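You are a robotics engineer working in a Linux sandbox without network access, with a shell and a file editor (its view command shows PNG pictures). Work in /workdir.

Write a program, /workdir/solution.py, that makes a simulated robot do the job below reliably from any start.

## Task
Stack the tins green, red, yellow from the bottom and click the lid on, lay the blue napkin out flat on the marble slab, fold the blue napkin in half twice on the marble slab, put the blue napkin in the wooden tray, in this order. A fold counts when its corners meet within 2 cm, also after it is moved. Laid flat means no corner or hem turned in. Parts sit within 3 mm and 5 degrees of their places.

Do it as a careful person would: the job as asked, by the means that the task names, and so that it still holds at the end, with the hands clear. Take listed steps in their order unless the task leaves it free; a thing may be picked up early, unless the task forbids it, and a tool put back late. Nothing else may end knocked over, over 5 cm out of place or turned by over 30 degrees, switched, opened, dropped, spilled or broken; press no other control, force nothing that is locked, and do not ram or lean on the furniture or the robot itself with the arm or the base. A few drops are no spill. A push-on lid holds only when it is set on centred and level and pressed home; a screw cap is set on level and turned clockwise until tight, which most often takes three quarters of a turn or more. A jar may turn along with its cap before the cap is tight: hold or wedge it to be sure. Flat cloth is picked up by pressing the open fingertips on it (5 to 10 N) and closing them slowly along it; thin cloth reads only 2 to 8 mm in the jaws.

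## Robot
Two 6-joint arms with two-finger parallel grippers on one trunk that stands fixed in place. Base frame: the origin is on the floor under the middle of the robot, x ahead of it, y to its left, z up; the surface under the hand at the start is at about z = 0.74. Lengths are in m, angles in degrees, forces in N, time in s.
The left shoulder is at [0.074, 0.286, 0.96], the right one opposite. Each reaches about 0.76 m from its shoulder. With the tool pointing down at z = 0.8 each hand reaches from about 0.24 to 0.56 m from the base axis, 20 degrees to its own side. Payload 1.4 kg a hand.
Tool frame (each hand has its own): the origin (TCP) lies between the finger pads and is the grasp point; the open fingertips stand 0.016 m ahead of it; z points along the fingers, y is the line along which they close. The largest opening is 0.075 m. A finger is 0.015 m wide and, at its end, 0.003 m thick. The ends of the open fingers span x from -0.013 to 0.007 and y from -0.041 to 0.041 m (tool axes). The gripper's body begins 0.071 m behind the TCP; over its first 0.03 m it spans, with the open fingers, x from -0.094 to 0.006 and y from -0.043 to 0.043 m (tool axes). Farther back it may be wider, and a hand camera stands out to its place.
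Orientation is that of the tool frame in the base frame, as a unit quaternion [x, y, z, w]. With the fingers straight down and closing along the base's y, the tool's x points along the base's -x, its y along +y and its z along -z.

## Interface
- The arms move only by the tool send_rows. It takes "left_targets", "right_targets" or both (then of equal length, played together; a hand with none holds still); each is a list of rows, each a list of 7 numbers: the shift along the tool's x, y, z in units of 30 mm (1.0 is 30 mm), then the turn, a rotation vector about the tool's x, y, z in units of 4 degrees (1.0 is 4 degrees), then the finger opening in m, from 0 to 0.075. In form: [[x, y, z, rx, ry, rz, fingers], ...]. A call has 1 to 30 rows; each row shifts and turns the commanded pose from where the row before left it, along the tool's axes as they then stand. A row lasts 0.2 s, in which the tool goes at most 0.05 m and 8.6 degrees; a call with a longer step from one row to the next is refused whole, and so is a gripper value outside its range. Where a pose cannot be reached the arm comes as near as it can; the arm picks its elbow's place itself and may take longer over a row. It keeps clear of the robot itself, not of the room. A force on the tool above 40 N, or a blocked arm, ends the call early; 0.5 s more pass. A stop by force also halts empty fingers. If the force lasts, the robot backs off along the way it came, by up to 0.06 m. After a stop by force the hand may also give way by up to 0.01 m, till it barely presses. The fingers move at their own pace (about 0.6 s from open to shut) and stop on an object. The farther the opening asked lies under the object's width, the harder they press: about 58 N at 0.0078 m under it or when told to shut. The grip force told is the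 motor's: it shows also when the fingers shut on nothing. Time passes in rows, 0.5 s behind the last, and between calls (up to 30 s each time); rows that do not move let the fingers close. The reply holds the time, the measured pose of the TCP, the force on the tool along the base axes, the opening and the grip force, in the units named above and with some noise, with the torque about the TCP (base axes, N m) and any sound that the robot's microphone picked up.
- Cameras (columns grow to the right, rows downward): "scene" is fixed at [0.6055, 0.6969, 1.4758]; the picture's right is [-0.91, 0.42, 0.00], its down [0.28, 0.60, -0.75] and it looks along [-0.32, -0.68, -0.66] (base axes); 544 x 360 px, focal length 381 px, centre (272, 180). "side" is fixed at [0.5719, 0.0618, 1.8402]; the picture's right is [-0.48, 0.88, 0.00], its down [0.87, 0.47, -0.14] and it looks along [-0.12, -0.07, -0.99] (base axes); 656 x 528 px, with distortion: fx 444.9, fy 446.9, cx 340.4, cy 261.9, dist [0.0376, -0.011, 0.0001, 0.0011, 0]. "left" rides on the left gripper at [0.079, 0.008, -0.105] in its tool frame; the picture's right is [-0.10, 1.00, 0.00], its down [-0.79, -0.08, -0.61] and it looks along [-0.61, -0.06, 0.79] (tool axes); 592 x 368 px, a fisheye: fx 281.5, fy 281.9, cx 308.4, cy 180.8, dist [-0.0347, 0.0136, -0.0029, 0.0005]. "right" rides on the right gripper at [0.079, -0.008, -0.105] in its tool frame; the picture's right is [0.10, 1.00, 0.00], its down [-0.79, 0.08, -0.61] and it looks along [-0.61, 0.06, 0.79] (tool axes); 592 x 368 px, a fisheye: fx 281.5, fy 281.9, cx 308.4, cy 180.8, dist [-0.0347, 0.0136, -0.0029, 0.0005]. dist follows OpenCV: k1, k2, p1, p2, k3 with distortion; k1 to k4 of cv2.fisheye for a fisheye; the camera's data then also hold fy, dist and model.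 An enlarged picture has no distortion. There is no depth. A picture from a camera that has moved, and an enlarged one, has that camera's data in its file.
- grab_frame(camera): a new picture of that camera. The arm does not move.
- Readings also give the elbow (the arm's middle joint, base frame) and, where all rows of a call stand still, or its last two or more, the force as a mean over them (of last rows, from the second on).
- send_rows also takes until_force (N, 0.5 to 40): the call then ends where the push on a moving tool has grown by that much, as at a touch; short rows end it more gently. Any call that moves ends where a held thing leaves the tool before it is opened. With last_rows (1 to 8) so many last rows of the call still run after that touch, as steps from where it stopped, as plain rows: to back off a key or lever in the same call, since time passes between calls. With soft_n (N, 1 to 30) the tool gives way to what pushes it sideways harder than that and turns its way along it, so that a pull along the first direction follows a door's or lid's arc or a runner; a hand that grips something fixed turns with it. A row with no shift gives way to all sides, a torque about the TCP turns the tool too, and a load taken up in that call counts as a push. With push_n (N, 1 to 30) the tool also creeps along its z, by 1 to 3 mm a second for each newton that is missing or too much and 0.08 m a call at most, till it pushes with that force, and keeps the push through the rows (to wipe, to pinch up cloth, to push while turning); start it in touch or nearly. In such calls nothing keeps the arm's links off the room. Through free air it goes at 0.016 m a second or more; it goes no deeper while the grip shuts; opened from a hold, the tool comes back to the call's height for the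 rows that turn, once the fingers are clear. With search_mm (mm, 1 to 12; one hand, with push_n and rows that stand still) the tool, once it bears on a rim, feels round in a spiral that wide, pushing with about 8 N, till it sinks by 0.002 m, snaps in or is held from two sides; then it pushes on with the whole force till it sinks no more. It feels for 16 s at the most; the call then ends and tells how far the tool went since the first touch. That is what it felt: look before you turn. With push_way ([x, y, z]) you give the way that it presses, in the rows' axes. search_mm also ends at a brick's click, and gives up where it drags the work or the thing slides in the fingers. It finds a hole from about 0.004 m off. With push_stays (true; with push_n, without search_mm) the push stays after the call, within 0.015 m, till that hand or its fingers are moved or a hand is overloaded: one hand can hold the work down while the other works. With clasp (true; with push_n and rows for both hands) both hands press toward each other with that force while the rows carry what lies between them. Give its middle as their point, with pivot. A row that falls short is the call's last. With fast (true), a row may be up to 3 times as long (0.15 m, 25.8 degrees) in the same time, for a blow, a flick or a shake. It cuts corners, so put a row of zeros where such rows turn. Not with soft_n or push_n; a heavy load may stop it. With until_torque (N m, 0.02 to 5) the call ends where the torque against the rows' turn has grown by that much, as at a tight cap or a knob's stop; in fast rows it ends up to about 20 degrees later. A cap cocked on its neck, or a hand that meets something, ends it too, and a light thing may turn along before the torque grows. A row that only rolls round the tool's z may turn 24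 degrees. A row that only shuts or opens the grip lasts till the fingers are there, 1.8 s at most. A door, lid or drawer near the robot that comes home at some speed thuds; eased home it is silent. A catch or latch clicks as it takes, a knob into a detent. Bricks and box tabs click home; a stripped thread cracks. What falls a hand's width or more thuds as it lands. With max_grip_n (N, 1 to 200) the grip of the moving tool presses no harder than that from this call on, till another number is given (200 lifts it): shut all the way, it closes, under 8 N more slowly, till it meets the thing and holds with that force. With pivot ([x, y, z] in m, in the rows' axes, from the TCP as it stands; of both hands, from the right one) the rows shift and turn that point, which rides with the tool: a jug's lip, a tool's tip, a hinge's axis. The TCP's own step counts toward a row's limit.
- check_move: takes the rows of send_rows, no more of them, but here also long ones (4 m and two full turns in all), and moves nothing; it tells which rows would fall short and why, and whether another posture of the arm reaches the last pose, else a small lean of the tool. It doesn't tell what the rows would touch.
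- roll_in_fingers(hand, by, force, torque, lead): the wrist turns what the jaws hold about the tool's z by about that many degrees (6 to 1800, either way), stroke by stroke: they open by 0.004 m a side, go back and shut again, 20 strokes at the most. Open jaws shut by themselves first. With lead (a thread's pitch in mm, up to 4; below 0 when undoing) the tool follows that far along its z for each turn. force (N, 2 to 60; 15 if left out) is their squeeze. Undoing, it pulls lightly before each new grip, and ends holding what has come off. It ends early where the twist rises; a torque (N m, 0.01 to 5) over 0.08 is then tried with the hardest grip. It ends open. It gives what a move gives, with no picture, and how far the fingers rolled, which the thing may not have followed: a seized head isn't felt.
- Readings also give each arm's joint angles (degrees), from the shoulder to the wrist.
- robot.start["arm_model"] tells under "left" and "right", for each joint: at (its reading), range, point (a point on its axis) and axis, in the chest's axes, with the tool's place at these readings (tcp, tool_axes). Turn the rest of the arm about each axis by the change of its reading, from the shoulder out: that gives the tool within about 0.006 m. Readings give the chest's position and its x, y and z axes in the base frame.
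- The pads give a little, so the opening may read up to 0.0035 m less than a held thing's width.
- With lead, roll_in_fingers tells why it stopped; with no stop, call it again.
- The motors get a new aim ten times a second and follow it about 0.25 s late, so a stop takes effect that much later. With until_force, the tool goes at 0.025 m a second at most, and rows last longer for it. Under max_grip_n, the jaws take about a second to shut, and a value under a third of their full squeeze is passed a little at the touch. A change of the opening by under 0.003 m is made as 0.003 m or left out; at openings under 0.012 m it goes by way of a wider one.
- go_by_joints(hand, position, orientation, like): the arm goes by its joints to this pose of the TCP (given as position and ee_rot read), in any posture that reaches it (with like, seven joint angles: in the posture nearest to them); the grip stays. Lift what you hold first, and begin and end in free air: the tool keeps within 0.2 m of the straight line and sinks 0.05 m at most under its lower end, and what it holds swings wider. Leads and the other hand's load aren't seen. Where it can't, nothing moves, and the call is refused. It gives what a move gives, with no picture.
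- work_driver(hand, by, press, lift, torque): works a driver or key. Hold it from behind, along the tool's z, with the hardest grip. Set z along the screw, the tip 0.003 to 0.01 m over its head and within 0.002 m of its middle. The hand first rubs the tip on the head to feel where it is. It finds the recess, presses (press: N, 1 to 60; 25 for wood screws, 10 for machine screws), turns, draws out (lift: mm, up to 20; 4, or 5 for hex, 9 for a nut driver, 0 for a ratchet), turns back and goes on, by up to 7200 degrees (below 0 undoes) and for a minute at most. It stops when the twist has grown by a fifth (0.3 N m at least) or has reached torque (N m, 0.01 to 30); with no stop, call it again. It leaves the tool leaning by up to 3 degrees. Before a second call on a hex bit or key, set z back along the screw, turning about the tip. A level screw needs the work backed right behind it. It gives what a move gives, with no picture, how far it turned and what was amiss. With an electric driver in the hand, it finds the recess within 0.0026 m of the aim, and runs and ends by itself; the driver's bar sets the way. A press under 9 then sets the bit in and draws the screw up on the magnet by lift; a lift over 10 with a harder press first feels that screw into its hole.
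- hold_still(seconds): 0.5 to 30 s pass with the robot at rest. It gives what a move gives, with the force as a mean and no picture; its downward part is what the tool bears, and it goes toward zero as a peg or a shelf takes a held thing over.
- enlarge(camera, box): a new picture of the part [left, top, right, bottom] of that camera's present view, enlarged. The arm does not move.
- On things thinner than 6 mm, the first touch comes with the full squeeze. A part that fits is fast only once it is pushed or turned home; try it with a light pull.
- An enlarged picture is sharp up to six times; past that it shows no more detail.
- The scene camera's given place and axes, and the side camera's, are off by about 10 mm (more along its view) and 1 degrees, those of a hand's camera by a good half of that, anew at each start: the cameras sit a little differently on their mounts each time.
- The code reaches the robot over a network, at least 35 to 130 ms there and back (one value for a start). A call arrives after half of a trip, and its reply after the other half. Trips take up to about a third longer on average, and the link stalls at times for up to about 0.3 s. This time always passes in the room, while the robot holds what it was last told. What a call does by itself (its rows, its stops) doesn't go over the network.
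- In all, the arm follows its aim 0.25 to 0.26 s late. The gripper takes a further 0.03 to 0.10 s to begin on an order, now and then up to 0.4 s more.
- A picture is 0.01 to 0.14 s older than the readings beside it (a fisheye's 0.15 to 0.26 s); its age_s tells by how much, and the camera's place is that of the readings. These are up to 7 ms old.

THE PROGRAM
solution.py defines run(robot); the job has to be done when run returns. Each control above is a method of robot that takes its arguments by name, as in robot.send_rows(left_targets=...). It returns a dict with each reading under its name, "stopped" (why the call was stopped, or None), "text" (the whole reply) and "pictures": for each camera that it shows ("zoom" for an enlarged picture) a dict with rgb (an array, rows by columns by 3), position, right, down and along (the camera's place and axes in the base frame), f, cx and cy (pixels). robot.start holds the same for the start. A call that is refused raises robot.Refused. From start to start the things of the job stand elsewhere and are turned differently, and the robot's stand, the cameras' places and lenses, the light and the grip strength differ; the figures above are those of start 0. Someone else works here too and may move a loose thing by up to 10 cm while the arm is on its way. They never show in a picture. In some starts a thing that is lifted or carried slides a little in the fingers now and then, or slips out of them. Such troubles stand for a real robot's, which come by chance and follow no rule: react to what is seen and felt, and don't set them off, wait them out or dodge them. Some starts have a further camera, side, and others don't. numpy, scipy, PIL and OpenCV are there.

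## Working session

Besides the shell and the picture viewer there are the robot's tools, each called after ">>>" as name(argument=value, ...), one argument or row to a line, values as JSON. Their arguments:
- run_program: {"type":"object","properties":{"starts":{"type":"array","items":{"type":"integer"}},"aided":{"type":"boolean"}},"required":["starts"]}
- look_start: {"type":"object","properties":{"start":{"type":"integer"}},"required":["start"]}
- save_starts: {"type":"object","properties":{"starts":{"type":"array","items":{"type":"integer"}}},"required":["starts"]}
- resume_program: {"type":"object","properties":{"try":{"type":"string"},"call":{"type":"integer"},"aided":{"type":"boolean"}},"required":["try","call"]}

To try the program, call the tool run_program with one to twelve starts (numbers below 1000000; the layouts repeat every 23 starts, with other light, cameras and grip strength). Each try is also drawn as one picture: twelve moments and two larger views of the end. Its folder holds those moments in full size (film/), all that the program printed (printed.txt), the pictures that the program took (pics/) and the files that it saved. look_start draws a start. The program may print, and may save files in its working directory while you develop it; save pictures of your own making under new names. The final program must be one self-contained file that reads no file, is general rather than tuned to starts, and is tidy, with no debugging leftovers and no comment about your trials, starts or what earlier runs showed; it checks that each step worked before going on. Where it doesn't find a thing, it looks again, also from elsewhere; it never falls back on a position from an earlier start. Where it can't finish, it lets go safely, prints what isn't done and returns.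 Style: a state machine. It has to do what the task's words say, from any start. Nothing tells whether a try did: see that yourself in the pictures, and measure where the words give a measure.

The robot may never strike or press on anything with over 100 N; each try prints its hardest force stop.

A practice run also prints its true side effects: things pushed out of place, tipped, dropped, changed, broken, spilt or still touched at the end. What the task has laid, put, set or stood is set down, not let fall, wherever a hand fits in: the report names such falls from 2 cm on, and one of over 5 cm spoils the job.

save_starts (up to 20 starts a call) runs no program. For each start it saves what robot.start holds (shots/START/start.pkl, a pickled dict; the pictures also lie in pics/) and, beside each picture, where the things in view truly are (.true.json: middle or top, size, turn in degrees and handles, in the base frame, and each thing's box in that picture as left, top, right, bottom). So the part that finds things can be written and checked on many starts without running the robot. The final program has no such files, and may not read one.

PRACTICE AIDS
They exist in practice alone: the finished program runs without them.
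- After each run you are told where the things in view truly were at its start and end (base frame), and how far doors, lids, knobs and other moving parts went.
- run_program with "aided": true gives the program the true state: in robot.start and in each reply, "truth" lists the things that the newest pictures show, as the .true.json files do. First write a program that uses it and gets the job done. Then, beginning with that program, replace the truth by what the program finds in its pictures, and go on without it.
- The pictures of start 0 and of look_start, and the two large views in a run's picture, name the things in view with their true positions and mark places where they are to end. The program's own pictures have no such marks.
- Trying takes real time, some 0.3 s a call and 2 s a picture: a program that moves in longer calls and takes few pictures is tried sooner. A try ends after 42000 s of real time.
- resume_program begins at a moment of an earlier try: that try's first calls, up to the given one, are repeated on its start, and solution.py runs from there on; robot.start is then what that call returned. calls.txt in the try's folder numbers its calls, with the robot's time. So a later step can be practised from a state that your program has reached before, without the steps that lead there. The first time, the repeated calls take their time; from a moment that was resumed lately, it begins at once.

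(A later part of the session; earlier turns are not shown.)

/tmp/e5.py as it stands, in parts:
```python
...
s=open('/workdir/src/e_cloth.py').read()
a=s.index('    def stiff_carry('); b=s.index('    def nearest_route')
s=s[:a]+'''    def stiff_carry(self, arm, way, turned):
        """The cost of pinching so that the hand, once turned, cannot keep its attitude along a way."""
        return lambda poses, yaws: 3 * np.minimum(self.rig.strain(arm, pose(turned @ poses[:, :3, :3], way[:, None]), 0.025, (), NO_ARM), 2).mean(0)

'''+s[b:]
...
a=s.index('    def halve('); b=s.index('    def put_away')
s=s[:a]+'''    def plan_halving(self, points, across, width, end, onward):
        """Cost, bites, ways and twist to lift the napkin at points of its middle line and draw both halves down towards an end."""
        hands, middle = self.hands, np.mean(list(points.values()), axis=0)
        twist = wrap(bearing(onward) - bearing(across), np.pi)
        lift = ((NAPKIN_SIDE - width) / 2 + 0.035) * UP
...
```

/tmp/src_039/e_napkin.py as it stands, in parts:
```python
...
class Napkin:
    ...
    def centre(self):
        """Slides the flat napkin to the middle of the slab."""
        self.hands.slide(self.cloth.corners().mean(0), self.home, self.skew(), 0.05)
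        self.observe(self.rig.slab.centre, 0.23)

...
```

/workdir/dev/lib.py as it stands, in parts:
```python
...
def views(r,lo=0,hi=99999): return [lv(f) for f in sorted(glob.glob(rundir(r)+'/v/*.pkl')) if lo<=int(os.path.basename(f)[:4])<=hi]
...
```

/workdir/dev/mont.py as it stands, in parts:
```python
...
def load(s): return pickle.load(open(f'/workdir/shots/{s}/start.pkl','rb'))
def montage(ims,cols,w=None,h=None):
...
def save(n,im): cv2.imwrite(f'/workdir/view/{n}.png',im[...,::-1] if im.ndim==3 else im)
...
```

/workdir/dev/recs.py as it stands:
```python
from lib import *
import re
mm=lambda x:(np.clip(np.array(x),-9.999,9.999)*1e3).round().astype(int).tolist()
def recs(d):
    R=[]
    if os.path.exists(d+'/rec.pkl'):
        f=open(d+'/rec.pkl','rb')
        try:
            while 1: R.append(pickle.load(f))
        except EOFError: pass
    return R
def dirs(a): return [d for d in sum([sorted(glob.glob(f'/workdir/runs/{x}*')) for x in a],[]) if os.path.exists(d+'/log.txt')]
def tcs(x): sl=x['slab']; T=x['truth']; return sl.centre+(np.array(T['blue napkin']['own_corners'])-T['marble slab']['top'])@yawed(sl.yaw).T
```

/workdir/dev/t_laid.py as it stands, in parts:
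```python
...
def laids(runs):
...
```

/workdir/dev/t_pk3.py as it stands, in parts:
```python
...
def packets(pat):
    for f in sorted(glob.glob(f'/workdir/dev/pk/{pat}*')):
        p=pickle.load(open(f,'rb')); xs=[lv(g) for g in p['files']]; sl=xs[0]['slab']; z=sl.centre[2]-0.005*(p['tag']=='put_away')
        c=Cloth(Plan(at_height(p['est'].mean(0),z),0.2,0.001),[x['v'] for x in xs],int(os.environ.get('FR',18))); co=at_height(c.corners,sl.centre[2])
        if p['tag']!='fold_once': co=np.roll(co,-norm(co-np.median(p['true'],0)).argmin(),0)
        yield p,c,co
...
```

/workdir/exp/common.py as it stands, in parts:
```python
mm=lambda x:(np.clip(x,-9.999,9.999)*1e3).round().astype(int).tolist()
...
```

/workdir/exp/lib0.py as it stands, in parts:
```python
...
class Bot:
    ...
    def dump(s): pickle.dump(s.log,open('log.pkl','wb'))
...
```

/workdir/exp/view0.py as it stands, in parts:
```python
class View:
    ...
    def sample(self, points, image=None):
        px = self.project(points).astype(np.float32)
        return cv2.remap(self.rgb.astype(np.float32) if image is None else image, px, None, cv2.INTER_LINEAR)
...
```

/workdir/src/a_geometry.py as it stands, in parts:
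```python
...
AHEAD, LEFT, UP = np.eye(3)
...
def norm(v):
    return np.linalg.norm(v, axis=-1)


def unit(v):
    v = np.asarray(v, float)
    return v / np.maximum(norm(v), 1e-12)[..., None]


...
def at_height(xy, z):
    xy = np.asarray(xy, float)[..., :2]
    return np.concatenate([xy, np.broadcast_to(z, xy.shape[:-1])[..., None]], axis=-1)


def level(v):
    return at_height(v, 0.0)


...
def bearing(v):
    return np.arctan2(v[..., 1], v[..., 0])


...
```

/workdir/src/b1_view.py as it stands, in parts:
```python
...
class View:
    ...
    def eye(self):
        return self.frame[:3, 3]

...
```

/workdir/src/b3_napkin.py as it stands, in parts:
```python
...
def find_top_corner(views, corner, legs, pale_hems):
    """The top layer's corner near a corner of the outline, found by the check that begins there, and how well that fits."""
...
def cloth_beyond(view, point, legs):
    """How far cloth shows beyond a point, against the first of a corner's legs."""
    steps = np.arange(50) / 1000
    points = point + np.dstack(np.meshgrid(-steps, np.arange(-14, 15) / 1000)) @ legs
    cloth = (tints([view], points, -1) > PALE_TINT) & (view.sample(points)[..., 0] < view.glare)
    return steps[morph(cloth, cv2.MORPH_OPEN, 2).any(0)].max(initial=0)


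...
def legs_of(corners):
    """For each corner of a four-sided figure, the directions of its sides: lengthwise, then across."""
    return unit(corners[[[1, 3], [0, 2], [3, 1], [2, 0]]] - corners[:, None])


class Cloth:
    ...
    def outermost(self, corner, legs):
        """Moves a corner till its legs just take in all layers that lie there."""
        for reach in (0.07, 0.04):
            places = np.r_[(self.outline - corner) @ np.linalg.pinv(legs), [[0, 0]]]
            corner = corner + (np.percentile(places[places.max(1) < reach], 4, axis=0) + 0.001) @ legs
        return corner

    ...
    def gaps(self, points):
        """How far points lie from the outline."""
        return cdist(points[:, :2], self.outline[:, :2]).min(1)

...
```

```bash
cd /workdir; grep -n "def release" -A32 src/e_cloth.py; grep -n "def turn_over" -A32 src/e_cloth.py; grep -n "def scoop" -A45 src/e_cloth.py
```

```text
276:    def release(self, arms):
277-        """Opens the jaws and draws the fingers out backwards."""
278-        rig, arms = self.rig, list(arms)
279-        self.holders = [arm for arm in self.holders if arm not in arms]
280-        rig.set_jaws(dict.fromkeys(arms, 0.025))
281-        self.withdraw(arms)
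282-
283-    def withdraw(self, arms):
284-        steps = np.array([[0, 0.002], [0.012, 0.002], [0.024, 0.002], [0.035, 0.004], [0.04, 0.015], [0.04, 0.035]])
285-        self.rig.follow({arm: self.nearest_route(arm, shifted(arm.pose, steps @ [-arm.pose[:3, 2], UP]))[0]
286-                         for arm in arms}, 0.014)
287-
288-    def plan_slide(self, arm, start, goal, twist, facing, leads):
289-        """The cost of sliding cloth with an arm, that arm, and its hand's poses."""
290-        rig, best_lead = self.rig, leads[0]
291-        yaws, tilts, leads = combinations(facing + np.radians(np.arange(0, 360, 15)), np.radians(np.arange(-40, 41, 10)), leads)
292-        shares = np.linspace(0, 1, int(max(norm(goal - start) / 0.014, abs(twist) / 0.08)) + 4)[:, None]
293-        chords = shares * np.sinc(shares * twist / 2 / np.pi) / np.sinc(twist / 2 / np.pi)
294-        middles = start + chords[..., None] * (yawed((shares - 1) * twist / 2) @ (goal - start))
295-        tips = middles + leads[:, None] * heading(facing + shares * twist)
296-        floor = rig.on_surface(goal)[2]
297-        poses = hand_pose(at_height(tips, floor + 0.006), yaws + shares * twist, tilts)
298-        stations = poses[np.linspace(0, len(poses) - 1, 5).astype(int)]
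299-        costs = (sum(rig.strain(arm, shifted(stations, lift * UP), JAW_OPEN, (), NO_ARM).sum(0) for lift in (0, 0.035))
300-                 + 2 * wrap(yaws - facing, np.pi) ** 2 + tilts ** 2 + 30 * np.abs(leads - best_lead)
301-                 + 10 * (rig.on_surface(tips + ring(0, 0.015, 4)[:, None, None])[..., 2] != floor).any(1).mean(0))
302-        return costs.min(), arm, poses[:, costs.argmin()]
303-
304-    def slide(self, start, goal, twist, facing, leads, force=10):
305-        """Moves flat cloth like a sheet, its middle from start to goal, under open fingertips that face a bearing.
306-
307-        They press at one of the leads ahead of its middle, the first if they can.
308-        """
266:    def turn_over(self, origins, slants, onward, pace, stations):
267-        """Takes an end, which each hand took at a slant to the onward direction, through stations: how far onward
268-        and up from each hand's origin, and by how many degrees it is turned over."""
269-        steps, angles = np.array(stations)[:, :2] @ [onward, UP], np.radians(stations)[:, 2]
270-        sides = {arm: -np.sign(arm.pose[:3, 1] @ yawed(slant) @ onward) for arm, slant in slants.items()}
271-        routes = self.nearest_routes({arm: flap_pose(origins[arm] + steps, onward, sides[arm], slants[arm], angles) for arm in sides}, 10)
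272-        self.rig.follow(routes, pace)
273-        self.rig.settle({arm: route[-1] for arm, route in routes.items()}, 0.002, 2)
274-        self.check_hold(routes)
275-
276-    def release(self, arms):
277-        """Opens the jaws and draws the fingers out backwards."""
278-        rig, arms = self.rig, list(arms)
279-        self.holders = [arm for arm in self.holders if arm not in arms]
280-        rig.set_jaws(dict.fromkeys(arms, 0.025))
281-        self.withdraw(arms)
282-
283-    def withdraw(self, arms):
284-        steps = np.array([[0, 0.002], [0.012, 0.002], [0.024, 0.002], [0.035, 0.004], [0.04, 0.015], [0.04, 0.035]])
285-        self.rig.follow({arm: self.nearest_route(arm, shifted(arm.pose, steps @ [-arm.pose[:3, 2], UP]))[0]
286-                         for arm in arms}, 0.014)
287-
288-    def plan_slide(self, arm, start, goal, twist, facing, leads):
289-        """The cost of sliding cloth with an arm, that arm, and its hand's poses."""
290-        rig, best_lead = self.rig, leads[0]
291-        yaws, tilts, leads = combinations(facing + np.radians(np.arange(0, 360, 15)), np.radians(np.arange(-40, 41, 10)), leads)
292-        shares = np.linspace(0, 1, int(max(norm(goal - start) / 0.014, abs(twist) / 0.08)) + 4)[:, None]
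293-        chords = shares * np.sinc(shares * twist / 2 / np.pi) / np.sinc(twist / 2 / np.pi)
294-        middles = start + chords[..., None] * (yawed((shares - 1) * twist / 2) @ (goal - start))
295-        tips = middles + leads[:, None] * heading(facing + shares * twist)
296-        floor = rig.on_surface(goal)[2]
297-        poses = hand_pose(at_height(tips, floor + 0.006), yaws + shares * twist, tilts)
298-        stations = poses[np.linspace(0, len(poses) - 1, 5).astype(int)]
219:    def scoop(self, arm, corner, legs, goal):
220-        """Takes a corner that overhangs the slab by its faces, so that it can be turned over ahead onto a goal; returns the grip's slant."""
221-        rig, gape = self.rig, 0.03
222-        depth = min(0.015, 0.72 * (rig.slab.beyond(corner) - 0.003))
223-        sides, slants = combinations([-1, 1], np.radians(np.arange(20, 71, 5)))
224-        pointings = bearing(legs[0]) + slants
225-        grips = hand_pose(corner + 0.0115 * legs.sum(0) + 0.005 * UP, pointings + sides * np.pi / 2, np.radians(62), pointings)
226-        unders = pose(grips[:, :3, :3], at_height(corner + depth * legs.sum(0), rig.table)) @ pose(np.eye(3), -gape / 2 * sides[:, None] * LEFT)
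227-        readies = shifted(unders, 0.003 * UP - 0.035 * heading(pointings))
228-        ends = flap_pose(goal + 0.015 * UP, AHEAD, sides, slants, np.radians(np.arange(70, 121, 5))[:, None])
229-        rig.rest(rig.other(arm))
230-        costs = (rig.strain(arm, shifted(np.array([unders, readies]), 0.04 * UP), gape).sum(0)
231-                 - 0.3 * (arm.solve(ends)[1] > 4).sum(0) + 1.2 * np.abs(slants - 0.8))
232-        if np.isinf(costs.min()):
233-            raise Setback("the napkin's corner cannot be reached there")
234-        best = costs.argmin()
235-        ready, under, grip = readies[best], unders[best], grips[best]
236-        rig.travel(arm, shifted(ready, 0.05 * UP), gape)
237-        rig.follow({arm: [shifted(ready, 0.01 * UP), ready]}, 0.015)
238-        rig.settle({arm: ready}, 0.0012, 3)
239-        rig.send({arm: arm.pushing(blend(shifted(ready, -0.004 * UP), under, np.linspace(0, 1, 13)), -2.5 * UP)})
240-        self.holders.append(arm)
241-        rig.send({arm: [arm.solve(grip)[0]] * 2}, {arm: gape * np.array([0.7, 0.45])})
242-        rig.settle({arm: grip}, 0.0012, 3)
243-        rig.set_jaws({arm: 0.0})
244-        if not 0.0014 < arm.opening < 0.0066:
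245-            self.release([arm])
246-            raise Setback("the fingers did not catch both layers")
247-        return slants[best]
248-
249-    def sweep(self, arm, spot, outward):
250-        """Pins the cloth at a spot with one fingertip while the other, a little higher, brushes outward over it."""
251-        bite = Bite(spot, -outward, 10.0, 0.004, np.radians(-2))
252-        openings = np.linspace(bite.width, JAW_OPEN, 10)[1:]
253-        self.touch({arm: bite}, 4)
254-        self.rig.send({arm: arm.shifted_aims(0.6 * (openings - bite.width)[:, None] * outward)}, {arm: openings})
255-        self.withdraw([arm])
256-
257-    def carry(self, ways, twist=0.0, lean=0.0, pace=0.03, rigour=5):
258-        """Takes the holding hands through their points, pausing at the top."""
259-        routes = self.plan_carry(ways, twist, lean, rigour)
260-        heights = np.mean(list(routes.values()), axis=0)[:, 2, 3]
261-        stops = sorted({0, 1 + heights.argmax(), len(heights)})
262-        for first, last in zip(stops, stops[1:]):
263-            self.rig.follow({arm: route[first:last] for arm, route in routes.items()}, pace)
264-            self.check_hold(ways)
```

```bash
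cd /workdir/dev; cat t_laid.py; cat > t_laid4.py <<'EOF'
from t_laid import *
ims=[]
for d,r,o,xs,fin in laids(sys.argv[1:]):
    v=xs[2]['v']; sl=xs[2]['slab']; tip=r['tips']['right'][:3,3]; T=r['true'][o]; F=fin['true'][o]
    base=at_height(tip,sl.centre[2]+0.002); s=0.0004
    P=base+np.dstack(np.meshgrid(np.arange(0.07,-0.04,-s),np.arange(0.06,-0.05,-s)))@np.array([LEFT,AHEAD])
    im=u8(v.sample(P)*1.2)
    def px(p): p=v.eye+(p-v.eye)*(base[2]-v.eye[2])/(p[2]-v.eye[2]); a=p-base; return (int((0.07-a[1])/s),int((0.06-a[0])/s))
    for q,col in zip(T,[(255,0,0),(255,160,0),(0,255,0),(0,110,0)]): cv2.circle(im,px(q),3,col,-1)
    cv2.putText(im,f"{d.split('start')[1]}@{r['n']} t{mm(cdist(F,F).max())} {mm(v.eye-base)}",(1,im.shape[0]-5),0,0.45,(255,0,0),1); ims.append(im)
save('v',montage(ims[:20],5))
EOF
timeout 250 python t_laid4.py 235 226 2>&1 | tail -3
```

```text
from recs import *
def laids(runs):
  for d in dirs(runs):
    R=recs(d); o=None
    for i,r in enumerate(R):
        if r['tag']=='before fold_once': o=cdist(r['est'],r['true']).argmin(1)
        if r['tag']=='laid' and o is not None:
            fs=[f for f in sorted(glob.glob(d+'/v/*.pkl')) if int(f[-8:-4])<=r['n']][-3:]
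            fin=[x for x in R[i:] if x['tag']=='after fold_twice'][:1]
            if fin: yield d,r,o,[lv(f) for f in fs],fin[0]
if __name__=='__main__':
  ims=[]
  for d,r,o,xs,fin in laids(sys.argv[2:]):
    v=xs[int(sys.argv[1])]['v']; im=u8(v.rgb); T=r['true'][o]
    for q,col in zip(T,[(255,0,0),(255,160,0),(0,255,0),(0,110,0)]): cv2.circle(im,tuple(v.project(q).astype(int).tolist()),4,col,-1)
    c=v.project(r['tips']['right'][:3,3]).astype(int); h=im.shape[0]//3
    ims.append(label(np.ascontiguousarray(im[max(c[1]-h,0):c[1]+h*2//3,max(c[0]-h,0):c[0]+h]),f"{d.split('start')[1]}@{r['n']}"))
  save('v',montage(ims,5,310,260))
```

View /workdir/view/v.png

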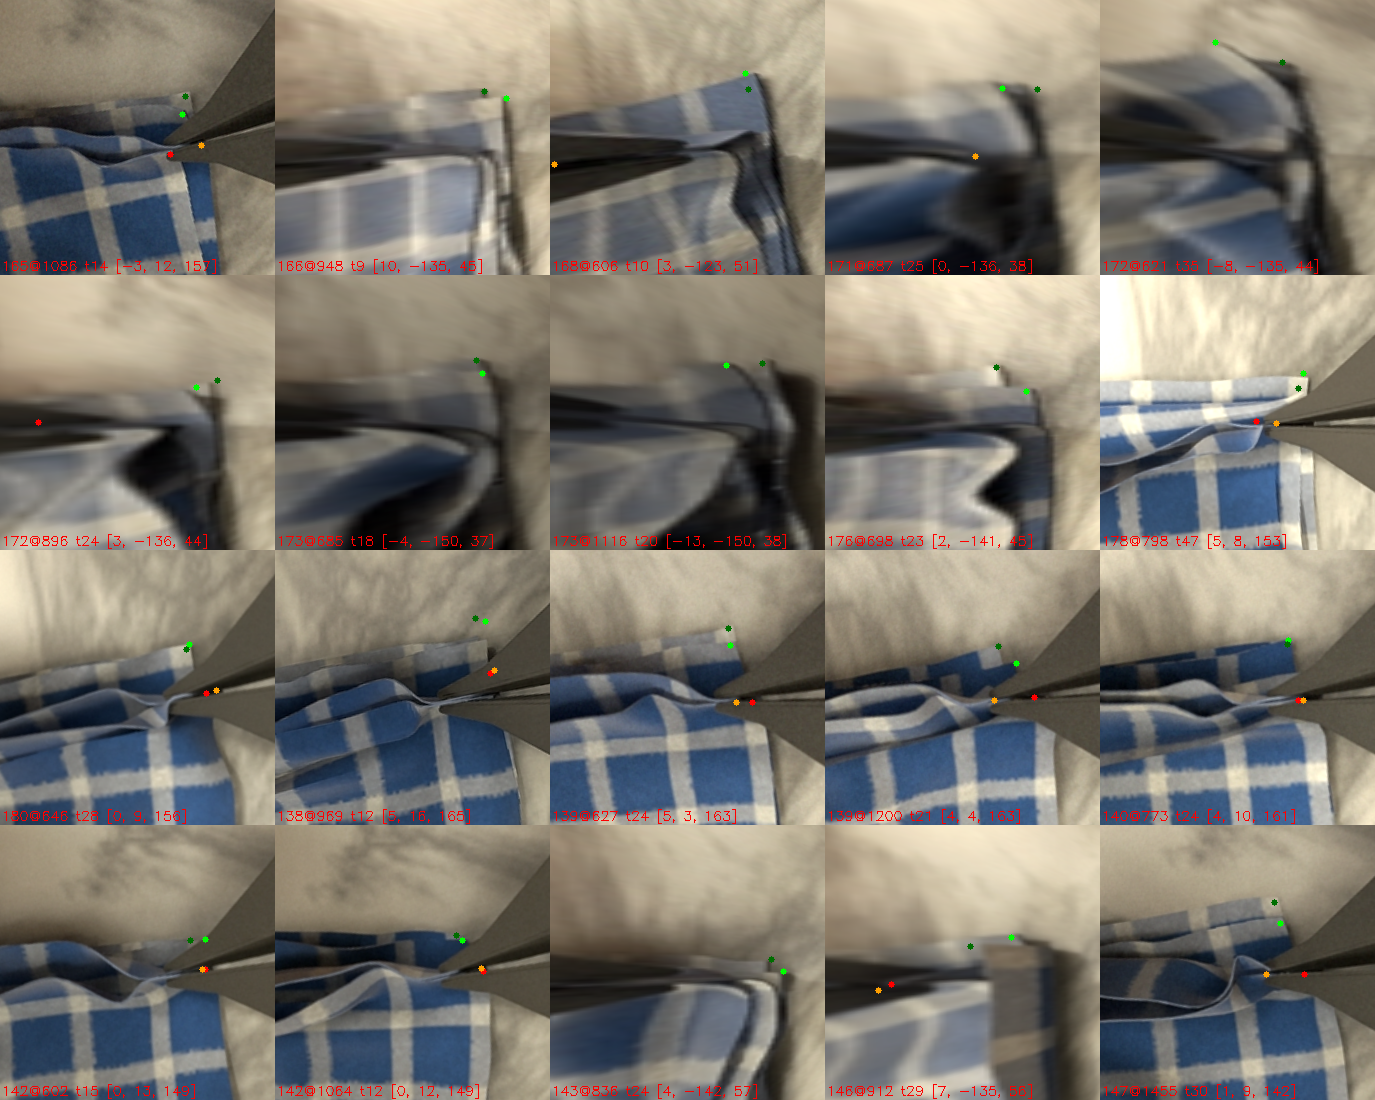

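```bash
cd /workdir; df -h . | tail -1; du -sh runs/235_start165 runs/235_start165/pics runs; sed -n '600,630p' runs/235_start165/calls.txt | cut -c1-150; grep -E "STATE|state" runs/235_start165/log.txt | head -50 | cut -c1-100; cat dev/hooks.py | head -60
```

```text
/dev/vda        252G   39G   43G  48% /
580M	runs/235_start165
37G	runs
600 866.7 s send_rows
601 867.4 s send_rows
602 868.6 s send_rows
603 870.4 s send_rows
604 871.5 s send_rows
605 872.5 s send_rows
606 875.1 s send_rows
607 876.6 s send_rows
608 879.5 s send_rows
609 880.3 s go_by_joints
610 881.1 s send_rows
611 882.5 s send_rows
612 883.2 s send_rows
613 884.0 s send_rows
614 885.0 s send_rows
615 886.2 s send_rows
616 888.3 s send_rows
617 889.5 s send_rows
618 895.1 s send_rows
619 897.6 s send_rows
620 899.2 s send_rows
621 902.1 s send_rows
622 902.9 s go_by_joints
623 903.7 s send_rows
624 905.0 s send_rows
625 905.8 s send_rows
626 907.0 s send_rows
627 909.1 s send_rows
628 910.3 s send_rows
629 915.9 s send_rows
630 923.3 s send_rows
[96 109s 108r] STATE -> find_parts cpu 8 {'grab': 2, 'go_b': 15, 'send': 41, 'hold': 16, 'enla': 22}
[120 144s 138r] STATE -> move_part cpu 11 {'grab': 2, 'go_b': 23, 'send': 54, 'hold': 19, 'enla': 25
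[169 197s 196r] STATE -> move_part cpu 12 {'grab': 2, 'go_b': 25, 'send': 95, 'hold': 26, 'enla': 32
[214 240s 248r] STATE -> move_part cpu 13 {'grab': 2, 'go_b': 27, 'send': 130, 'hold': 33, 'enla': 3
[268 296s 318r] STATE -> find_napkin cpu 14 {'grab': 2, 'go_b': 29, 'send': 184, 'hold': 40, 'enla':
[274 305s 325r] STATE -> draw_out cpu 14 {'grab': 2, 'go_b': 30, 'send': 188, 'hold': 41, 'enla': 46
[311 369s 635r] STATE -> stretch cpu 18 {'grab': 2, 'go_b': 42, 'send': 469, 'hold': 52, 'enla': 49}
[341 428s 896r] STATE -> lay_flat cpu 22 {'grab': 2, 'go_b': 57, 'send': 710, 'hold': 52, 'enla': 49
[366 484s 1051r] STATE -> scrape cpu 25 {'grab': 2, 'go_b': 61, 'send': 854, 'hold': 54, 'enla': 51}
[388 515s 1135r] STATE -> sweep cpu 27 {'grab': 2, 'go_b': 64, 'send': 932, 'hold': 55, 'enla': 52}
[410 551s 1184r] STATE -> scrape cpu 28 {'grab': 2, 'go_b': 67, 'send': 974, 'hold': 56, 'enla': 54}
[436 583s 1266r] STATE -> smooth cpu 30 {'grab': 2, 'go_b': 70, 'send': 1049, 'hold': 57, 'enla': 55
[436 583s 1266r] STATE -> sweep cpu 30 {'grab': 2, 'go_b': 70, 'send': 1049, 'hold': 57, 'enla': 55}
[452 607s 1306r] STATE -> scrape cpu 30 {'grab': 2, 'go_b': 75, 'send': 1079, 'hold': 59, 'enla': 57
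[479 645s 1394r] STATE -> fold_once cpu 32 {'grab': 2, 'go_b': 78, 'send': 1160, 'hold': 60, 'enla':
[529 716s 1573r] STATE -> draw_out cpu 35 {'grab': 2, 'go_b': 84, 'send': 1286, 'hold': 96, 'enla': 
[563 792s 1982r] STATE -> stretch cpu 37 {'grab': 3, 'go_b': 91, 'send': 1676, 'hold': 103, 'enla': 
[582 830s 2176r] STATE -> draw_out cpu 40 {'grab': 3, 'go_b': 103, 'send': 1852, 'hold': 104, 'enla'
[641 942s 2651r] STATE -> stretch cpu 43 {'grab': 3, 'go_b': 115, 'send': 2301, 'hold': 114, 'enla':
[660 979s 2827r] STATE -> draw_out cpu 46 {'grab': 3, 'go_b': 123, 'send': 2464, 'hold': 115, 'enla'
[678 1022s 2998r] STATE -> stretch cpu 48 {'grab': 3, 'go_b': 128, 'send': 2622, 'hold': 121, 'enla'
[715 1084s 3300r] STATE -> lay_flat cpu 52 {'grab': 3, 'go_b': 147, 'send': 2898, 'hold': 121, 'enla
[742 1139s 3461r] STATE -> scrape cpu 56 {'grab': 3, 'go_b': 151, 'send': 3048, 'hold': 122, 'enla':
[768 1179s 3555r] STATE -> sweep cpu 58 {'grab': 3, 'go_b': 154, 'send': 3134, 'hold': 124, 'enla': 
[785 1205s 3601r] STATE -> scrape cpu 59 {'grab': 3, 'go_b': 156, 'send': 3173, 'hold': 125, 'enla':
[812 1244s 3690r] STATE -> smooth cpu 61 {'grab': 3, 'go_b': 160, 'send': 3253, 'hold': 127, 'enla':
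[835 1282s 3740r] STATE -> sweep cpu 62 {'grab': 3, 'go_b': 164, 'send': 3296, 'hold': 128, 'enla': 
[855 1316s 3784r] STATE -> smooth cpu 63 {'grab': 3, 'go_b': 167, 'send': 3333, 'hold': 129, 'enla':
[878 1349s 3828r] STATE -> smooth cpu 64 {'grab': 3, 'go_b': 171, 'send': 3369, 'hold': 131, 'enla':
[902 1387s 3878r] STATE -> smooth cpu 65 {'grab': 3, 'go_b': 174, 'send': 3412, 'hold': 132, 'enla':
[927 1427s 3935r] STATE -> slide_to_mat cpu 66 {'grab': 3, 'go_b': 178, 'send': 3461, 'hold': 133, '
[944 1452s 3979r] STATE -> fold_once cpu 67 {'grab': 3, 'go_b': 180, 'send': 3499, 'hold': 135, 'enl
[1006 1544s 4202r] STATE -> slide_out cpu 71 {'grab': 3, 'go_b': 187, 'send': 3662, 'hold': 175, 'en
[1026 1571s 4246r] STATE -> slide_out cpu 72 {'grab': 3, 'go_b': 189, 'send': 3700, 'hold': 176, 'en
[1048 1606s 4289r] STATE -> fold_twice cpu 73 {'grab': 3, 'go_b': 192, 'send': 3736, 'hold': 177, 'e
[1110 1684s 4471r] STATE -> line_up cpu 76 {'grab': 3, 'go_b': 198, 'send': 3875, 'hold': 202, 'enla
[1125 1705s 4544r] STATE -> put_away cpu 77 {'grab': 3, 'go_b': 199, 'send': 3944, 'hold': 203, 'enl


# ================================================================ DEV HOOKS
import pickle, time, os, traceback, copy
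np.set_printoptions(precision=4, suppress=True, linewidth=180)
_lf = open('log.txt', 'a') if '/runs/' in os.getcwd() else None
class Spy:
    def __init__(s, robot, n=0):
        s._r=robot; s.n=n; s.start=robot.start; s.Refused=robot.Refused; s.truth={}; s.t=robot.start.get('time',0); s.see(robot.start); s.t0=time.time(); print(time.strftime('%H:%M:%S'),file=_lf)
    def see(s,r):
        for t in r.get('truth') or []: s.truth[t['name']]=t
        s.t=r.get('time',s.t); s.last=r
    def __getattr__(s, name):
        f=getattr(s._r,name)
        def call(**k):
            s.n+=1
            t1=time.time()
            try: r=f(**k)
            except s.Refused as e: log('  REFUSED',name,e); raise
            s.see(r); BUSY[name]+=time.time()-t1
            extra=[l for l in r['text'].splitlines() if not l.startswith(('time','left_','right_','chest','taken','stops so far')) and 'f, cx' not in l and 'joints allow' not in l]
            if extra or r['stopped']: log('  REPLY',name,r['stopped'],extra,r.get('left_joint angles'),r.get('right_joint angles'))
            return r
        return call
SPY=None; SHOTS=[]; BUSY=collections.Counter()
def log(*a): print(f'[{SPY.n} {SPY.t:.0f}s {time.time()-SPY.t0:.0f}r]' if SPY else '',*a,file=_lf,flush=True)
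def keep(view,tag='',**k):
    v=copy.copy(view); v.rgb=view.rgb.clip(0,255).astype(np.uint8)
    os.makedirs('v',exist_ok=True); pickle.dump(dict(view=v.__dict__,tag=tag,n=SPY.n,truth=copy.deepcopy(SPY.truth),**k),open(f'v/{SPY.n:04d}.pkl','wb'))
def _wrap(cls,name,after):
    f=getattr(cls,name)
    def g(self,*a,**k):
        r=f(self,*a,**k); after(self,r,*a,**k); return r
    setattr(cls,name,g)
_keep=lambda rig,v,arm,*a,**k: keep(v,arm.name,hand=arm.pose,opening=arm.opening,slab=rig.slab.__dict__)
_wrap(Rig,'snapshot',_keep); _wrap(Rig,'look',_keep)
_FIX={}
def fixed(cam,c,r,tag=''):
    if cam not in _FIX: _FIX[cam]=View(SPY.grab_frame(camera=cam)['pictures'][cam])
    v=_FIX[cam]; px=v.project(np.array(c)+r*np.r_[np.eye(3),-np.eye(3)])
    box=np.clip(np.r_[px.min(0),px.max(0)],0,np.r_[v.size,v.size]).round().astype(int).tolist()
    try: keep(View(SPY.enlarge(camera=cam,box=box)['pictures']['zoom']),cam+' '+str(tag))
    except SPY.Refused as e: log('refused',e)
def tru(n): return [t for k,t in SPY.truth.items() if n in k][0]
```

```bash
cd /workdir/dev; cat > t_all.py <<'EOF'
from t_pk3 import *
from t_laid import laids
rows={r['name']:r for r in pickle.load(open('rows.pkl','rb')) if r['pat']=='fold_twice'}
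runs=sorted({f.split('_')[2] for f in os.listdir('pk') if f.startswith('fold_twice')}); print(runs)
f1={}
for p,c,co in packets('fold_once'):
    co=np.roll(co,-np.argmax(unit(np.roll(co,-1,0)-co)@np.cross(-AHEAD,UP)),0); q={}
    for i in (0,1):
        legs=legs_of(co)[i]; inv=np.linalg.pinv(legs); b=c.outermost(co[i],legs); f,fit=find_top_corner(c.views[1-i:],b,legs,p['pale'][i+1,::-1])
        top,bot=(p['true'][1],p['true'][0]) if i==0 else (p['true'][2],p['true'][3])
        q[i]=dict(f=(f-b)@inv,fit=fit,gap=c.gaps(b[None])[0],true=(top-bot)@inv,z=(top[2]-bot[2]),width=norm(co[i]-co[3-i]))
    f1.setdefault(p['d'],[]).append((p['n'],q))
out=[]
for d,r,o,xs,fin in laids(runs):
    name=f"{d.split('start')[1]}@{fin['n']}"; q=rows.get(name)
    if not q: continue
    v=xs[2]['v']; sl=xs[2]['slab']; tip=r['tips']['right'][:3,3]; base=at_height(tip,sl.centre[2])
    q=dict(q,run=d.split('/')[-1][:3],side=v.eye[2]-base[2]<0.1,unc=cloth_beyond(v,base,np.array([-AHEAD,LEFT])),laid=r['true'][o]-base,F=fin['true'][o]-base,z=r['tips']['right'][:3,2],jaw=r['jaws']['right'],f1=max((x for x in f1[d] if x[0]<r['n']),key=lambda x:x[0])[1])
    out.append(q)
pickle.dump(out,open('all.pkl','wb')); print(len(out))
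EOF
timeout 500 python t_all.py 2>&1 | tail -5
cat > t_all2.py <<'EOF'
from recs import *
A=pickle.load(open('all.pkl','rb')); s=lambda x:str(mm(x)).replace(' ','')
for q in sorted(A,key=lambda q:q['t3']):
    T=q['T']; f=q['f1']
    print(q['run'],q['name'],'S' if q['side'] else 'U','t',mm(q['t']),mm(q['t3']),'e',mm(q['e']),'u',mm(q['unc']),'W',mm(q['W']),'near',s(f[0]['true'][::-1]),s(T[1]-T[0]),'far',s(f[1]['true'][::-1]),s(T[2]-T[3]),'lo-up',s((T[2]+T[3]-T[0]-T[1])/2),'z',s(q['F'][:2,2]),'zl',s(q['laid'][:2,2]))
EOF
python t_all2.py
```

```text
['224', '225', '226', '235']
36
235 166@964 S t 9 9 e 8 u 23 W 157 near [-1,-4] [-3,-5] far [-4,-5] [-8,5] lo-up [0,3] z [6,5] zl [25,28]
235 168@622 S t 7 10 e 6 u 32 W 162 near [-3,6] [1,-4] far [-6,-5] [-2,-4] lo-up [-3,3] z [10,9] zl [29,22]
226 158@659 U t 10 10 e 12 u 18 W 162 near [-2,-6] [-1,-10] far [-3,5] [-4,5] lo-up [5,3] z [5,4] zl [24,30]
226 155@997 U t 11 11 e 16 u 18 W 160 near [-6,7] [-2,3] far [10,-11] [5,-10] lo-up [1,3] z [4,6] zl [26,16]
226 138@983 U t 6 12 e 11 u 24 W 162 near [0,2] [1,-4] far [2,-3] [-2,0] lo-up [3,-1] z [11,10] zl [31,28]
226 142@1082 U t 9 12 e 8 u 18 W 163 near [1,-2] [5,-7] far [-2,2] [-1,2] lo-up [5,5] z [7,11] zl [25,26]
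235 165@1106 U t 14 14 e 22 u 22 W 158 near [-11,-3] [-9,-10] far [7,6] [1,3] lo-up [-4,-2] z [6,11] zl [25,28]
226 142@616 U t 15 15 e 7 u 14 W 162 near [3,0] [0,-6] far [-6,-5] [-4,-1] lo-up [4,10] z [9,4] zl [25,26]
225 117@816 U t 11 18 e 17 u 24 W 163 near [12,1] [5,-8] far [-4,5] [-4,4] lo-up [3,-2] z [15,4] zl [24,24]
226 154@1351 U t 15 18 e 26 u 19 W 161 near [-9,-6] [-6,-14] far [-5,4] [-6,3] lo-up [0,1] z [10,1] zl [20,30]
235 173@701 S t 16 18 e 12 u 27 W 162 near [-1,-2] [5,-12] far [-5,6] [-5,7] lo-up [4,-5] z [8,10] zl [23,27]
235 173@1136 S t 19 20 e 22 u 25 W 165 near [1,-1] [-8,-4] far [13,0] [15,-2] lo-up [-8,0] z [6,4] zl [24,24]
226 139@1214 U t 20 21 e 28 u 21 W 171 near [15,-5] [19,-3] far [-7,6] [-8,7] lo-up [6,-3] z [13,11] zl [25,24]
225 133@807 U t 22 22 e 5 u 7 W 159 near [-7,-6] [-5,-6] far [-5,2] [-5,5] lo-up [4,16] z [5,1] zl [25,31]
235 176@718 S t 23 23 e 11 u 17 W 161 near [-1,-6] [2,-10] far [-11,11] [-11,10] lo-up [15,0] z [4,5] zl [21,26]
226 140@787 U t 16 24 e 12 u 25 W 164 near [2,7] [9,-12] far [1,-1] [-1,0] lo-up [7,-5] z [19,13] zl [30,28]
226 143@850 S t 24 24 e 10 u 6 W 157 near [-1,0] [0,-8] far [-18,2] [-10,5] lo-up [1,17] z [6,4] zl [26,27]
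226 139@641 U t 23 24 e 17 u 27 W 160 near [3,-8] [4,-13] far [4,5] [0,6] lo-up [8,-11] z [9,10] zl [21,26]
235 172@912 S t 19 24 e 12 u 14 W 156 near [0,-3] [-15,-13] far [-1,2] [-3,4] lo-up [-3,4] z [17,2] zl [14,27]
225 123@1422 S t 22 25 e 24 u 49 W 158 near [-7,0] [-6,4] far [11,-4] [9,-1] lo-up [1,-18] z [20,7] zl [26,26]
225 127@538 S t 24 25 e 12 u 6 W 161 near [-7,-1] [-9,-4] far [5,2] [4,-2] lo-up [-8,21] z [7,3] zl [27,28]
235 171@703 S t 22 25 e 14 u 27 W 159 near [2,14] [9,6] far [-2,0] [-1,1] lo-up [-5,-17] z [20,13] zl [25,5]
225 127@1110 S t 24 25 e 18 u 24 W 158 near [15,-11] [16,-19] far [-5,9] [-3,10] lo-up [-5,4] z [8,1] zl [21,34]
225 126@770 S t 26 26 e 24 u 23 W 160 near [6,-3] [-1,-23] far [-7,2] [-6,2] lo-up [-8,11] z [16,6] zl [12,31]
235 180@658 U t 18 28 e 28 u 21 W 174 near [1,9] [12,-16] far [-3,-2] [-2,-2] lo-up [9,-5] z [23,14] zl [30,21]
225 129@926 U t 27 28 e 23 u 31 W 171 near [7,-4] [4,-9] far [-11,7] [-10,5] lo-up [15,-11] z [8,6] zl [22,23]
226 146@927 S t 27 29 e 19 u 5 W 162 near [-23,1] [-22,-15] far [8,-4] [6,-6] lo-up [-13,1] z [4,2] zl [14,22]
225 119@844 U t 28 29 e 21 u 15 W 160 near [-16,-19] [-12,-26] far [-1,7] [2,5] lo-up [-3,1] z [12,4] zl [9,28]
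226 147@1470 U t 29 30 e 30 u 31 W 159 near [15,-9] [16,-24] far [6,9] [-1,9] lo-up [3,7] z [12,3] zl [21,24]
235 172@637 S t 19 35 e 51 u 35 W 160 near [5,4] [1,-12] far [0,-2] [-1,1] lo-up [1,-12] z [31,18] zl [27,25]
225 119@1346 U t 40 40 e 15 u 11 W 153 near [14,-7] [16,-10] far [11,20] [10,20] lo-up [-1,25] z [10,11] zl [19,22]
235 178@811 U t 46 47 e 56 u 19 W 161 near [-14,11] [-5,-26] far [-3,-5] [-1,-5] lo-up [-11,-28] z [19,4] zl [23,6]
226 158@1452 U t 41 52 e 34 u 28 W 159 near [-3,-7] [-4,-3] far [-14,3] [-8,8] lo-up [-10,-35] z [32,40] zl [24,32]
225 135@679 U t 65 65 e 19 u 6 W 169 near [2,-12] [-6,-22] far [-45,2] [-65,9] lo-up [27,0] z [13,8] zl [15,32]
225 117@1525 U t 179 179 e 18 u 9 W 162 near [-2,-1] [-127,-125] far [-1,5] [0,4] lo-up [-59,-53] z [11,1] zl [11,28]
226 149@1029 S t 227 227 e 8 u 6 W 152 near [-2,-5] [-161,-159] far [-10,5] [-5,8] lo-up [-76,-62] z [1,2] zl [1,26]
```

```bash
cd /workdir/dev; cat > t_f1s.py <<'EOF'
from recs import *
X=[]
for d in dirs(['21','22','235']):
    R=recs(d); b=None; pin=None
    for r in R:
        if r['tag']=='before fold_once': b=r
        if r['tag']=='pinched': pin=r
        if r['tag']=='after fold_once' and b is not None:
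            o=cdist(b['est'],b['true']).argmin(1); B=b['true'][o]; A=r['true'][o]
            along=unit(level(A[2]+A[3]-A[0]-A[1])); back=np.cross(UP,along)
            near=np.array([(A[1]-A[0])@back,(A[1]-A[0])@along]); far=np.array([(A[2]-A[3])@back,-(A[2]-A[3])@along])
            dg=norm(level(B[2]-B[0]))-norm(level(B[3]-B[1])); E=b['est']; de=norm(E[2]-E[0])-norm(E[3]-E[1])
            yaw=bearing(B[2]+B[3]-B[0]-B[1])-np.pi/2
            X.append([int(d.split('/')[-1][:3]),*near*1e3,*far*1e3,dg*1e3,de*1e3,np.degrees(yaw),np.degrees(bearing(along)-np.pi/2),B[:,0].mean(),B[:,1].mean(),(A[:,1].mean()-B[:,1].mean())*1e3])
X=np.array(X); np.save('f1s.npy',X); np.set_printoptions(precision=2,suppress=True,linewidth=170)
for run in np.unique(X[:,0]):
    x=X[X[:,0]==run]; g=x[np.abs(x[:,1:5]).max(1)<25]
    if len(g)>3: print(run,len(x),len(g),'mean',g[:,1:7].mean(0),'sd',g[:,1:7].std(0))
g=X[(np.abs(X[:,1:5]).max(1)<25)&(X[:,0]>=224)]
s=(g[:,2]-g[:,4])/2
F=np.c_[np.ones(len(g)),g[:,1]-g[:,3],g[:,5],g[:,7],g[:,8],g[:,10]*10,g[:,11]]
for cols in ([0,1],[0,2],[0,1,2],[0,1,2,3,4,5,6]):
    w=np.linalg.lstsq(F[:,cols],s,rcond=None)[0]; res=s-F[:,cols]@w; se=np.sqrt(np.diag(np.linalg.inv(F[:,cols].T@F[:,cols])))*res.std(); print(cols,w,'se',se,'res',res.std().round(1),'of',s.std().round(1))
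print('corr diag true/est',np.corrcoef(g[:,5],g[:,6])[0,1], 'diff vs diag',np.polyfit(g[:,5],g[:,1]-g[:,3],1))
EOF
timeout 500 python t_f1s.py; grep -n "def pull_apart" -A28 ../src/e_cloth.py; grep -n "def gather" -A30 ../src/e_cloth.py
```

```text
224.0 27 23 mean [-0.27  1.84  1.71  0.75 -2.79 -2.28] sd [8.21 6.11 7.85 6.01 8.62 6.  ]
225.0 17 15 mean [ 3.3  -6.45  1.36  5.44 -3.26 -2.19] sd [9.82 7.05 8.28 6.14 8.07 4.87]
226.0 27 25 mean [ 2.48 -2.97  1.67  3.34 -2.95 -2.58] sd [ 9.2   6.29 10.79  7.16  8.43  5.1 ]
235.0 16 16 mean [-0.94 -0.48 -0.79  3.23 -1.94 -2.37] sd [10.25  8.42  8.09  7.09 10.09  5.94]
[0, 1] [-2.34 -0.18] se [0.69 0.05] res 6.2 of 6.6
[0, 2] [-1.13  0.44] se [0.63 0.07] res 5.3 of 6.6
[0, 1, 2] [-0.81 -0.28  0.55] se [0.48 0.04 0.05] res 4.0 of 6.6
[0, 1, 2, 3, 4, 5, 6] [-2.76 -0.29  0.56  0.2   0.23 -0.31 -0.12] se [1.37 0.04 0.05 0.2  0.35 0.35 0.06] res 3.8 of 6.6
corr diag true/est 0.6140398247902329 diff vs diag [0.41 1.15]
205:    def pull_apart(self, spots, growth):
206-        """Presses both hands' shut fingertips on the cloth and draws them apart till their span has grown by so much."""
207-        rig = self.rig
208-        outward = {arm: unit(level(spot - spots[rig.other(arm)])) for arm, spot in spots.items()}
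209-        self.touch({arm: Bite.astride(spot, outward[arm], 0.0, 0.3) for arm, spot in spots.items()}, 6)
210-        span = norm(rig.left.tip - rig.right.tip) + growth
211-        for friction, most in (0.01, 0.025), *[(0.002, 0.007)] * 3:
212-            lack = span - norm(rig.left.tip - rig.right.tip)
213-            if lack > 0.002:
214-                steps = np.linspace(0, min(lack / 2 + friction, most), 4)[1:, None]
215-                rig.send({arm: arm.shifted_aims(steps * outward[arm]) for arm in spots})
216-        rig.swing({arm: arm.solve(shifted(arm.pose, 0.002 * UP))[0] for arm in spots}, 0.015)
217-        self.withdraw(spots)
218-
219-    def scoop(self, arm, corner, legs, goal):
220-        """Takes a corner that overhangs the slab by its faces, so that it can be turned over ahead onto a goal; returns the grip's slant."""
221-        rig, gape = self.rig, 0.03
222-        depth = min(0.015, 0.72 * (rig.slab.beyond(corner) - 0.003))
223-        sides, slants = combinations([-1, 1], np.radians(np.arange(20, 71, 5)))
224-        pointings = bearing(legs[0]) + slants
225-        grips = hand_pose(corner + 0.0115 * legs.sum(0) + 0.005 * UP, pointings + sides * np.pi / 2, np.radians(62), pointings)
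226-        unders = pose(grips[:, :3, :3], at_height(corner + depth * legs.sum(0), rig.table)) @ pose(np.eye(3), -gape / 2 * sides[:, None] * LEFT)
227-        readies = shifted(unders, 0.003 * UP - 0.035 * heading(pointings))
228-        ends = flap_pose(goal + 0.015 * UP, AHEAD, sides, slants, np.radians(np.arange(70, 121, 5))[:, None])
229-        rig.rest(rig.other(arm))
230-        costs = (rig.strain(arm, shifted(np.array([unders, readies]), 0.04 * UP), gape).sum(0)
231-                 - 0.3 * (arm.solve(ends)[1] > 4).sum(0) + 1.2 * np.abs(slants - 0.8))
232-        if np.isinf(costs.min()):
233-            raise Setback("the napkin's corner cannot be reached there")
178:    def gather(self, bites, lift=0.0, thickest=0.0066):
179-        """Raises a ridge between the pressing fingertips and shuts them on it, lifted by so much; returns the bites that missed.
180-
181-        A ridge that is too thick is spread again.
182-        """
183-        rig = self.rig
184-        pressed = {arm: arm.aim for arm in bites}
185-
186-        def brush(arms, first, last):
187-            rig.send({arm: [pressed[arm]] * 4 for arm in arms}, {arm: np.linspace(first, last, 4) * bites[arm].width for arm in arms})
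188-
189-        self.holders += bites
190-        try:
191-            brush(bites, 0.825, 0.3)
192-        except Setback:
193-            brush(bites, 0.3, 0.3)
194-        if lift:
195-            rig.send({arm: [arm.solve(shifted(arm.pose, lift * UP))[0]] * 2 for arm in bites})
196-        rig.set_jaws(dict.fromkeys(bites, 0.0))
197-        missed = {arm: bite for arm, bite in bites.items() if not self.holds_cloth(arm) or arm.opening > thickest}
198-        if missed:
199-            self.holders = [arm for arm in self.holders if arm not in missed]
200-            rig.swing({arm: pressed[arm] for arm in missed}, 0.006)
201-            brush(missed, 0.3, 1)
202-            self.withdraw(missed)
203-        return missed
204-
205-    def pull_apart(self, spots, growth):
206-        """Presses both hands' shut fingertips on the cloth and draws them apart till their span has grown by so much."""
207-        rig = self.rig
208-        outward = {arm: unit(level(spot - spots[rig.other(arm)])) for arm, spot in spots.items()}
```

```bash
cd /workdir; sed -n 1,110p src/b1_view.py; cat dev/lib.py | head -40
```

```text
# ---------------------------------------------------------------- pictures

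class View:
    """A picture with its lens and the pose from which it was taken."""

    def __init__(self, picture, balance=(1, 1, 1)):
        self.rgb = np.asarray(picture["rgb"] * np.asarray(balance), np.float32)
        self.glare = 240 * balance[0]
        self.size = np.array(self.rgb.shape[1::-1])
        self.focal = np.array([picture["f"], picture.get("fy", picture["f"])])
        self.centre = np.array([picture["cx"], picture["cy"]]) - 0.5
        self.fisheye = [*picture["dist"][::-1], 1] if picture.get("model") == "fisheye" else None
        axes = np.c_[picture["right"], picture["down"], picture["along"]]
        self.frame = pose(turn(rotvec_of(axes)), picture["position"])
        self.free = np.ones(self.rgb.shape[:2], np.uint8)

    @property
    def eye(self):
        return self.frame[:3, 3]

    def pixels(self, local):
        if self.fisheye is None:
            return local[..., :2] / np.maximum(local[..., 2:], 1e-3) * self.focal + self.centre
        angle = np.arctan2(norm(local[..., :2]), local[..., 2])
        bent = angle * np.polyval(self.fisheye, angle ** 2)
        return unit(local[..., :2]) * bent[..., None] * self.focal + self.centre

    def project(self, points):
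        return self.pixels(apply(inverse(self.frame), points))

    def rays(self, pixels):
        """Directions in the camera's axes."""
        plane = (np.asarray(pixels, float) - self.centre) / self.focal
        if self.fisheye is None:
            return unit(at_height(plane, 1.0))
        angles = np.linspace(0, 1.5, 400)
        angle = np.interp(norm(plane), angles * np.polyval(self.fisheye, angles ** 2), angles)
        return at_height(unit(plane) * np.sin(angle)[..., None], np.cos(angle))

    def read(self, pixels, image=None):
        image = self.rgb if image is None else image
        places = np.clip(pixels, -9, 3e4).astype(np.float32).reshape(-1, pixels.shape[-2], 2)
        return cv2.remap(image, places, None, cv2.INTER_LINEAR).reshape(pixels.shape[:-1] + image.shape[2:])

    def sample(self, points, image=None):
        return self.read(self.project(points), image)

    def shows(self, points):
        return self.sample(points, self.free) > 0

    def cover(self, points):
        """Marks what lies behind the convex body with these corners as hidden."""
        local = apply(inverse(self.frame), points)
        local = local[local[:, 2] > 0.01]
        if len(local) > 2:
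            cv2.fillConvexPoly(self.free, cv2.convexHull(self.pixels(local).round().astype(np.int32)), 0)


class Plan:
    """A square grid on a level plane, for looking at pictures from above."""

    def __init__(self, centre, reach, cell):
        self.cell = cell
        self.origin = np.asarray(centre) - [reach, reach, 0]
        count = int(round(2 * reach / cell)) + 1
        self.points = self.place(np.dstack(np.meshgrid(np.arange(count), np.arange(count))))

    def place(self, cells):
        return self.origin + level(np.asarray(cells) * self.cell)

    def cells(self, points):
        return (points - self.origin)[..., :2] / self.cell

    def best(self, score):
        return self.points[np.unravel_index(np.argmax(score), score.shape)]


def peak_offset(before, peak, after):
    """Where the parabola through three samples has its top, from the middle one."""
    return 0.5 * (before - after) / np.minimum(before - 2 * peak + after, -1e-9)


# ---------------------------------------------------------------- the slab and the fingertips

def looks_like_marble(rgb):
    red, green, blue = np.moveaxis(rgb, -1, 0)
    return (blue > 0.64 * red) & (blue < 1.1 * red) & (green > 105) & (green > 0.8 * red)


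def looks_like_wood(rgb):
    red, green, blue = np.moveaxis(rgb, -1, 0)
    return (blue < 0.62 * red) & (red > 70) & (green > 0.58 * red) & (green < 0.95 * red)


def best_square(plan, votes, side):
    """The square with most votes inside and fewest around it, after its score (1 at best)."""
    best = (-np.inf, None)
    for yaw in np.radians(np.arange(-45, 45, 3)):
        patch = Plan(np.zeros(3), round(0.9 * side / plan.cell) * plan.cell, plan.cell)
        beyond = Square(np.zeros(3), yaw, side).beyond(patch.points)
        inside, around = beyond < 0, (beyond >= 0) & (beyond < 0.08 * side)
        score = cv2.filter2D(votes, -1, (inside / inside.sum() - around / around.sum()) / 2)
        if score.max() > best[0]:
            best = (score.max(), Square(plan.best(score), yaw, side))
    return best


def find_slab(view):
import sys,glob,pickle,os
sys.path.insert(0,'/workdir/dev')
from mont import *
for _f in sorted(glob.glob('/workdir/src/*.py')): exec(compile(open(_f).read(),_f,'exec'))
np.set_printoptions(precision=4, suppress=True, linewidth=180)
def lv(f):
    d=pickle.load(open(f,'rb')); v=View.__new__(View); v.__dict__=d['view']; v.rgb=v.rgb.astype(np.float32); d['v']=v; v.__dict__.setdefault('glare',225)
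    if 'slab' in d: d['slab']=Square(**d['slab'])
    return d
def rundir(r): return sorted(glob.glob(f'/workdir/runs/{r}')+glob.glob(f'/workdir/runs/{r}_*'))[0]
def views(r,lo=0,hi=99999): return [lv(f) for f in sorted(glob.glob(rundir(r)+'/v/*.pkl')) if lo<=int(os.path.basename(f)[:4])<=hi]
def u8(a): return np.ascontiguousarray(np.clip(a,0,255).astype(np.uint8))
def ck(run,n=None):
    class U(pickle.Unpickler):
        def persistent_load(s,name): return globals().get(name) or type(name,(),{})
    fs=sorted(glob.glob(rundir(run)+'/ck/*.pkl'))
    return U(open(fs[-1] if n is None else f'{rundir(run)}/ck/{n:04d}.pkl','rb')).load()
import json
def things(s): 
    T={}
    for f in glob.glob(f'/workdir/shots/{s}/pics/*.true.json'): T.update({t['name']:t for t in json.load(open(f))['things']})
    return T
class FakeRobot:
    def __init__(s,n): s.start=load(n)
def fake(n):
    rig=Rig(FakeRobot(n)); T=things(n); rig.slab=Square(np.array(T['marble slab']['top']),0.0,SLAB_SIDE)
    g=np.array(T['green tiffin tin']['centre']); rig.posts['lid']=(at_height(g,0.871),0.045); rig.posts['knob']=(at_height(g,0.888),0.013)
    return rig,T
```

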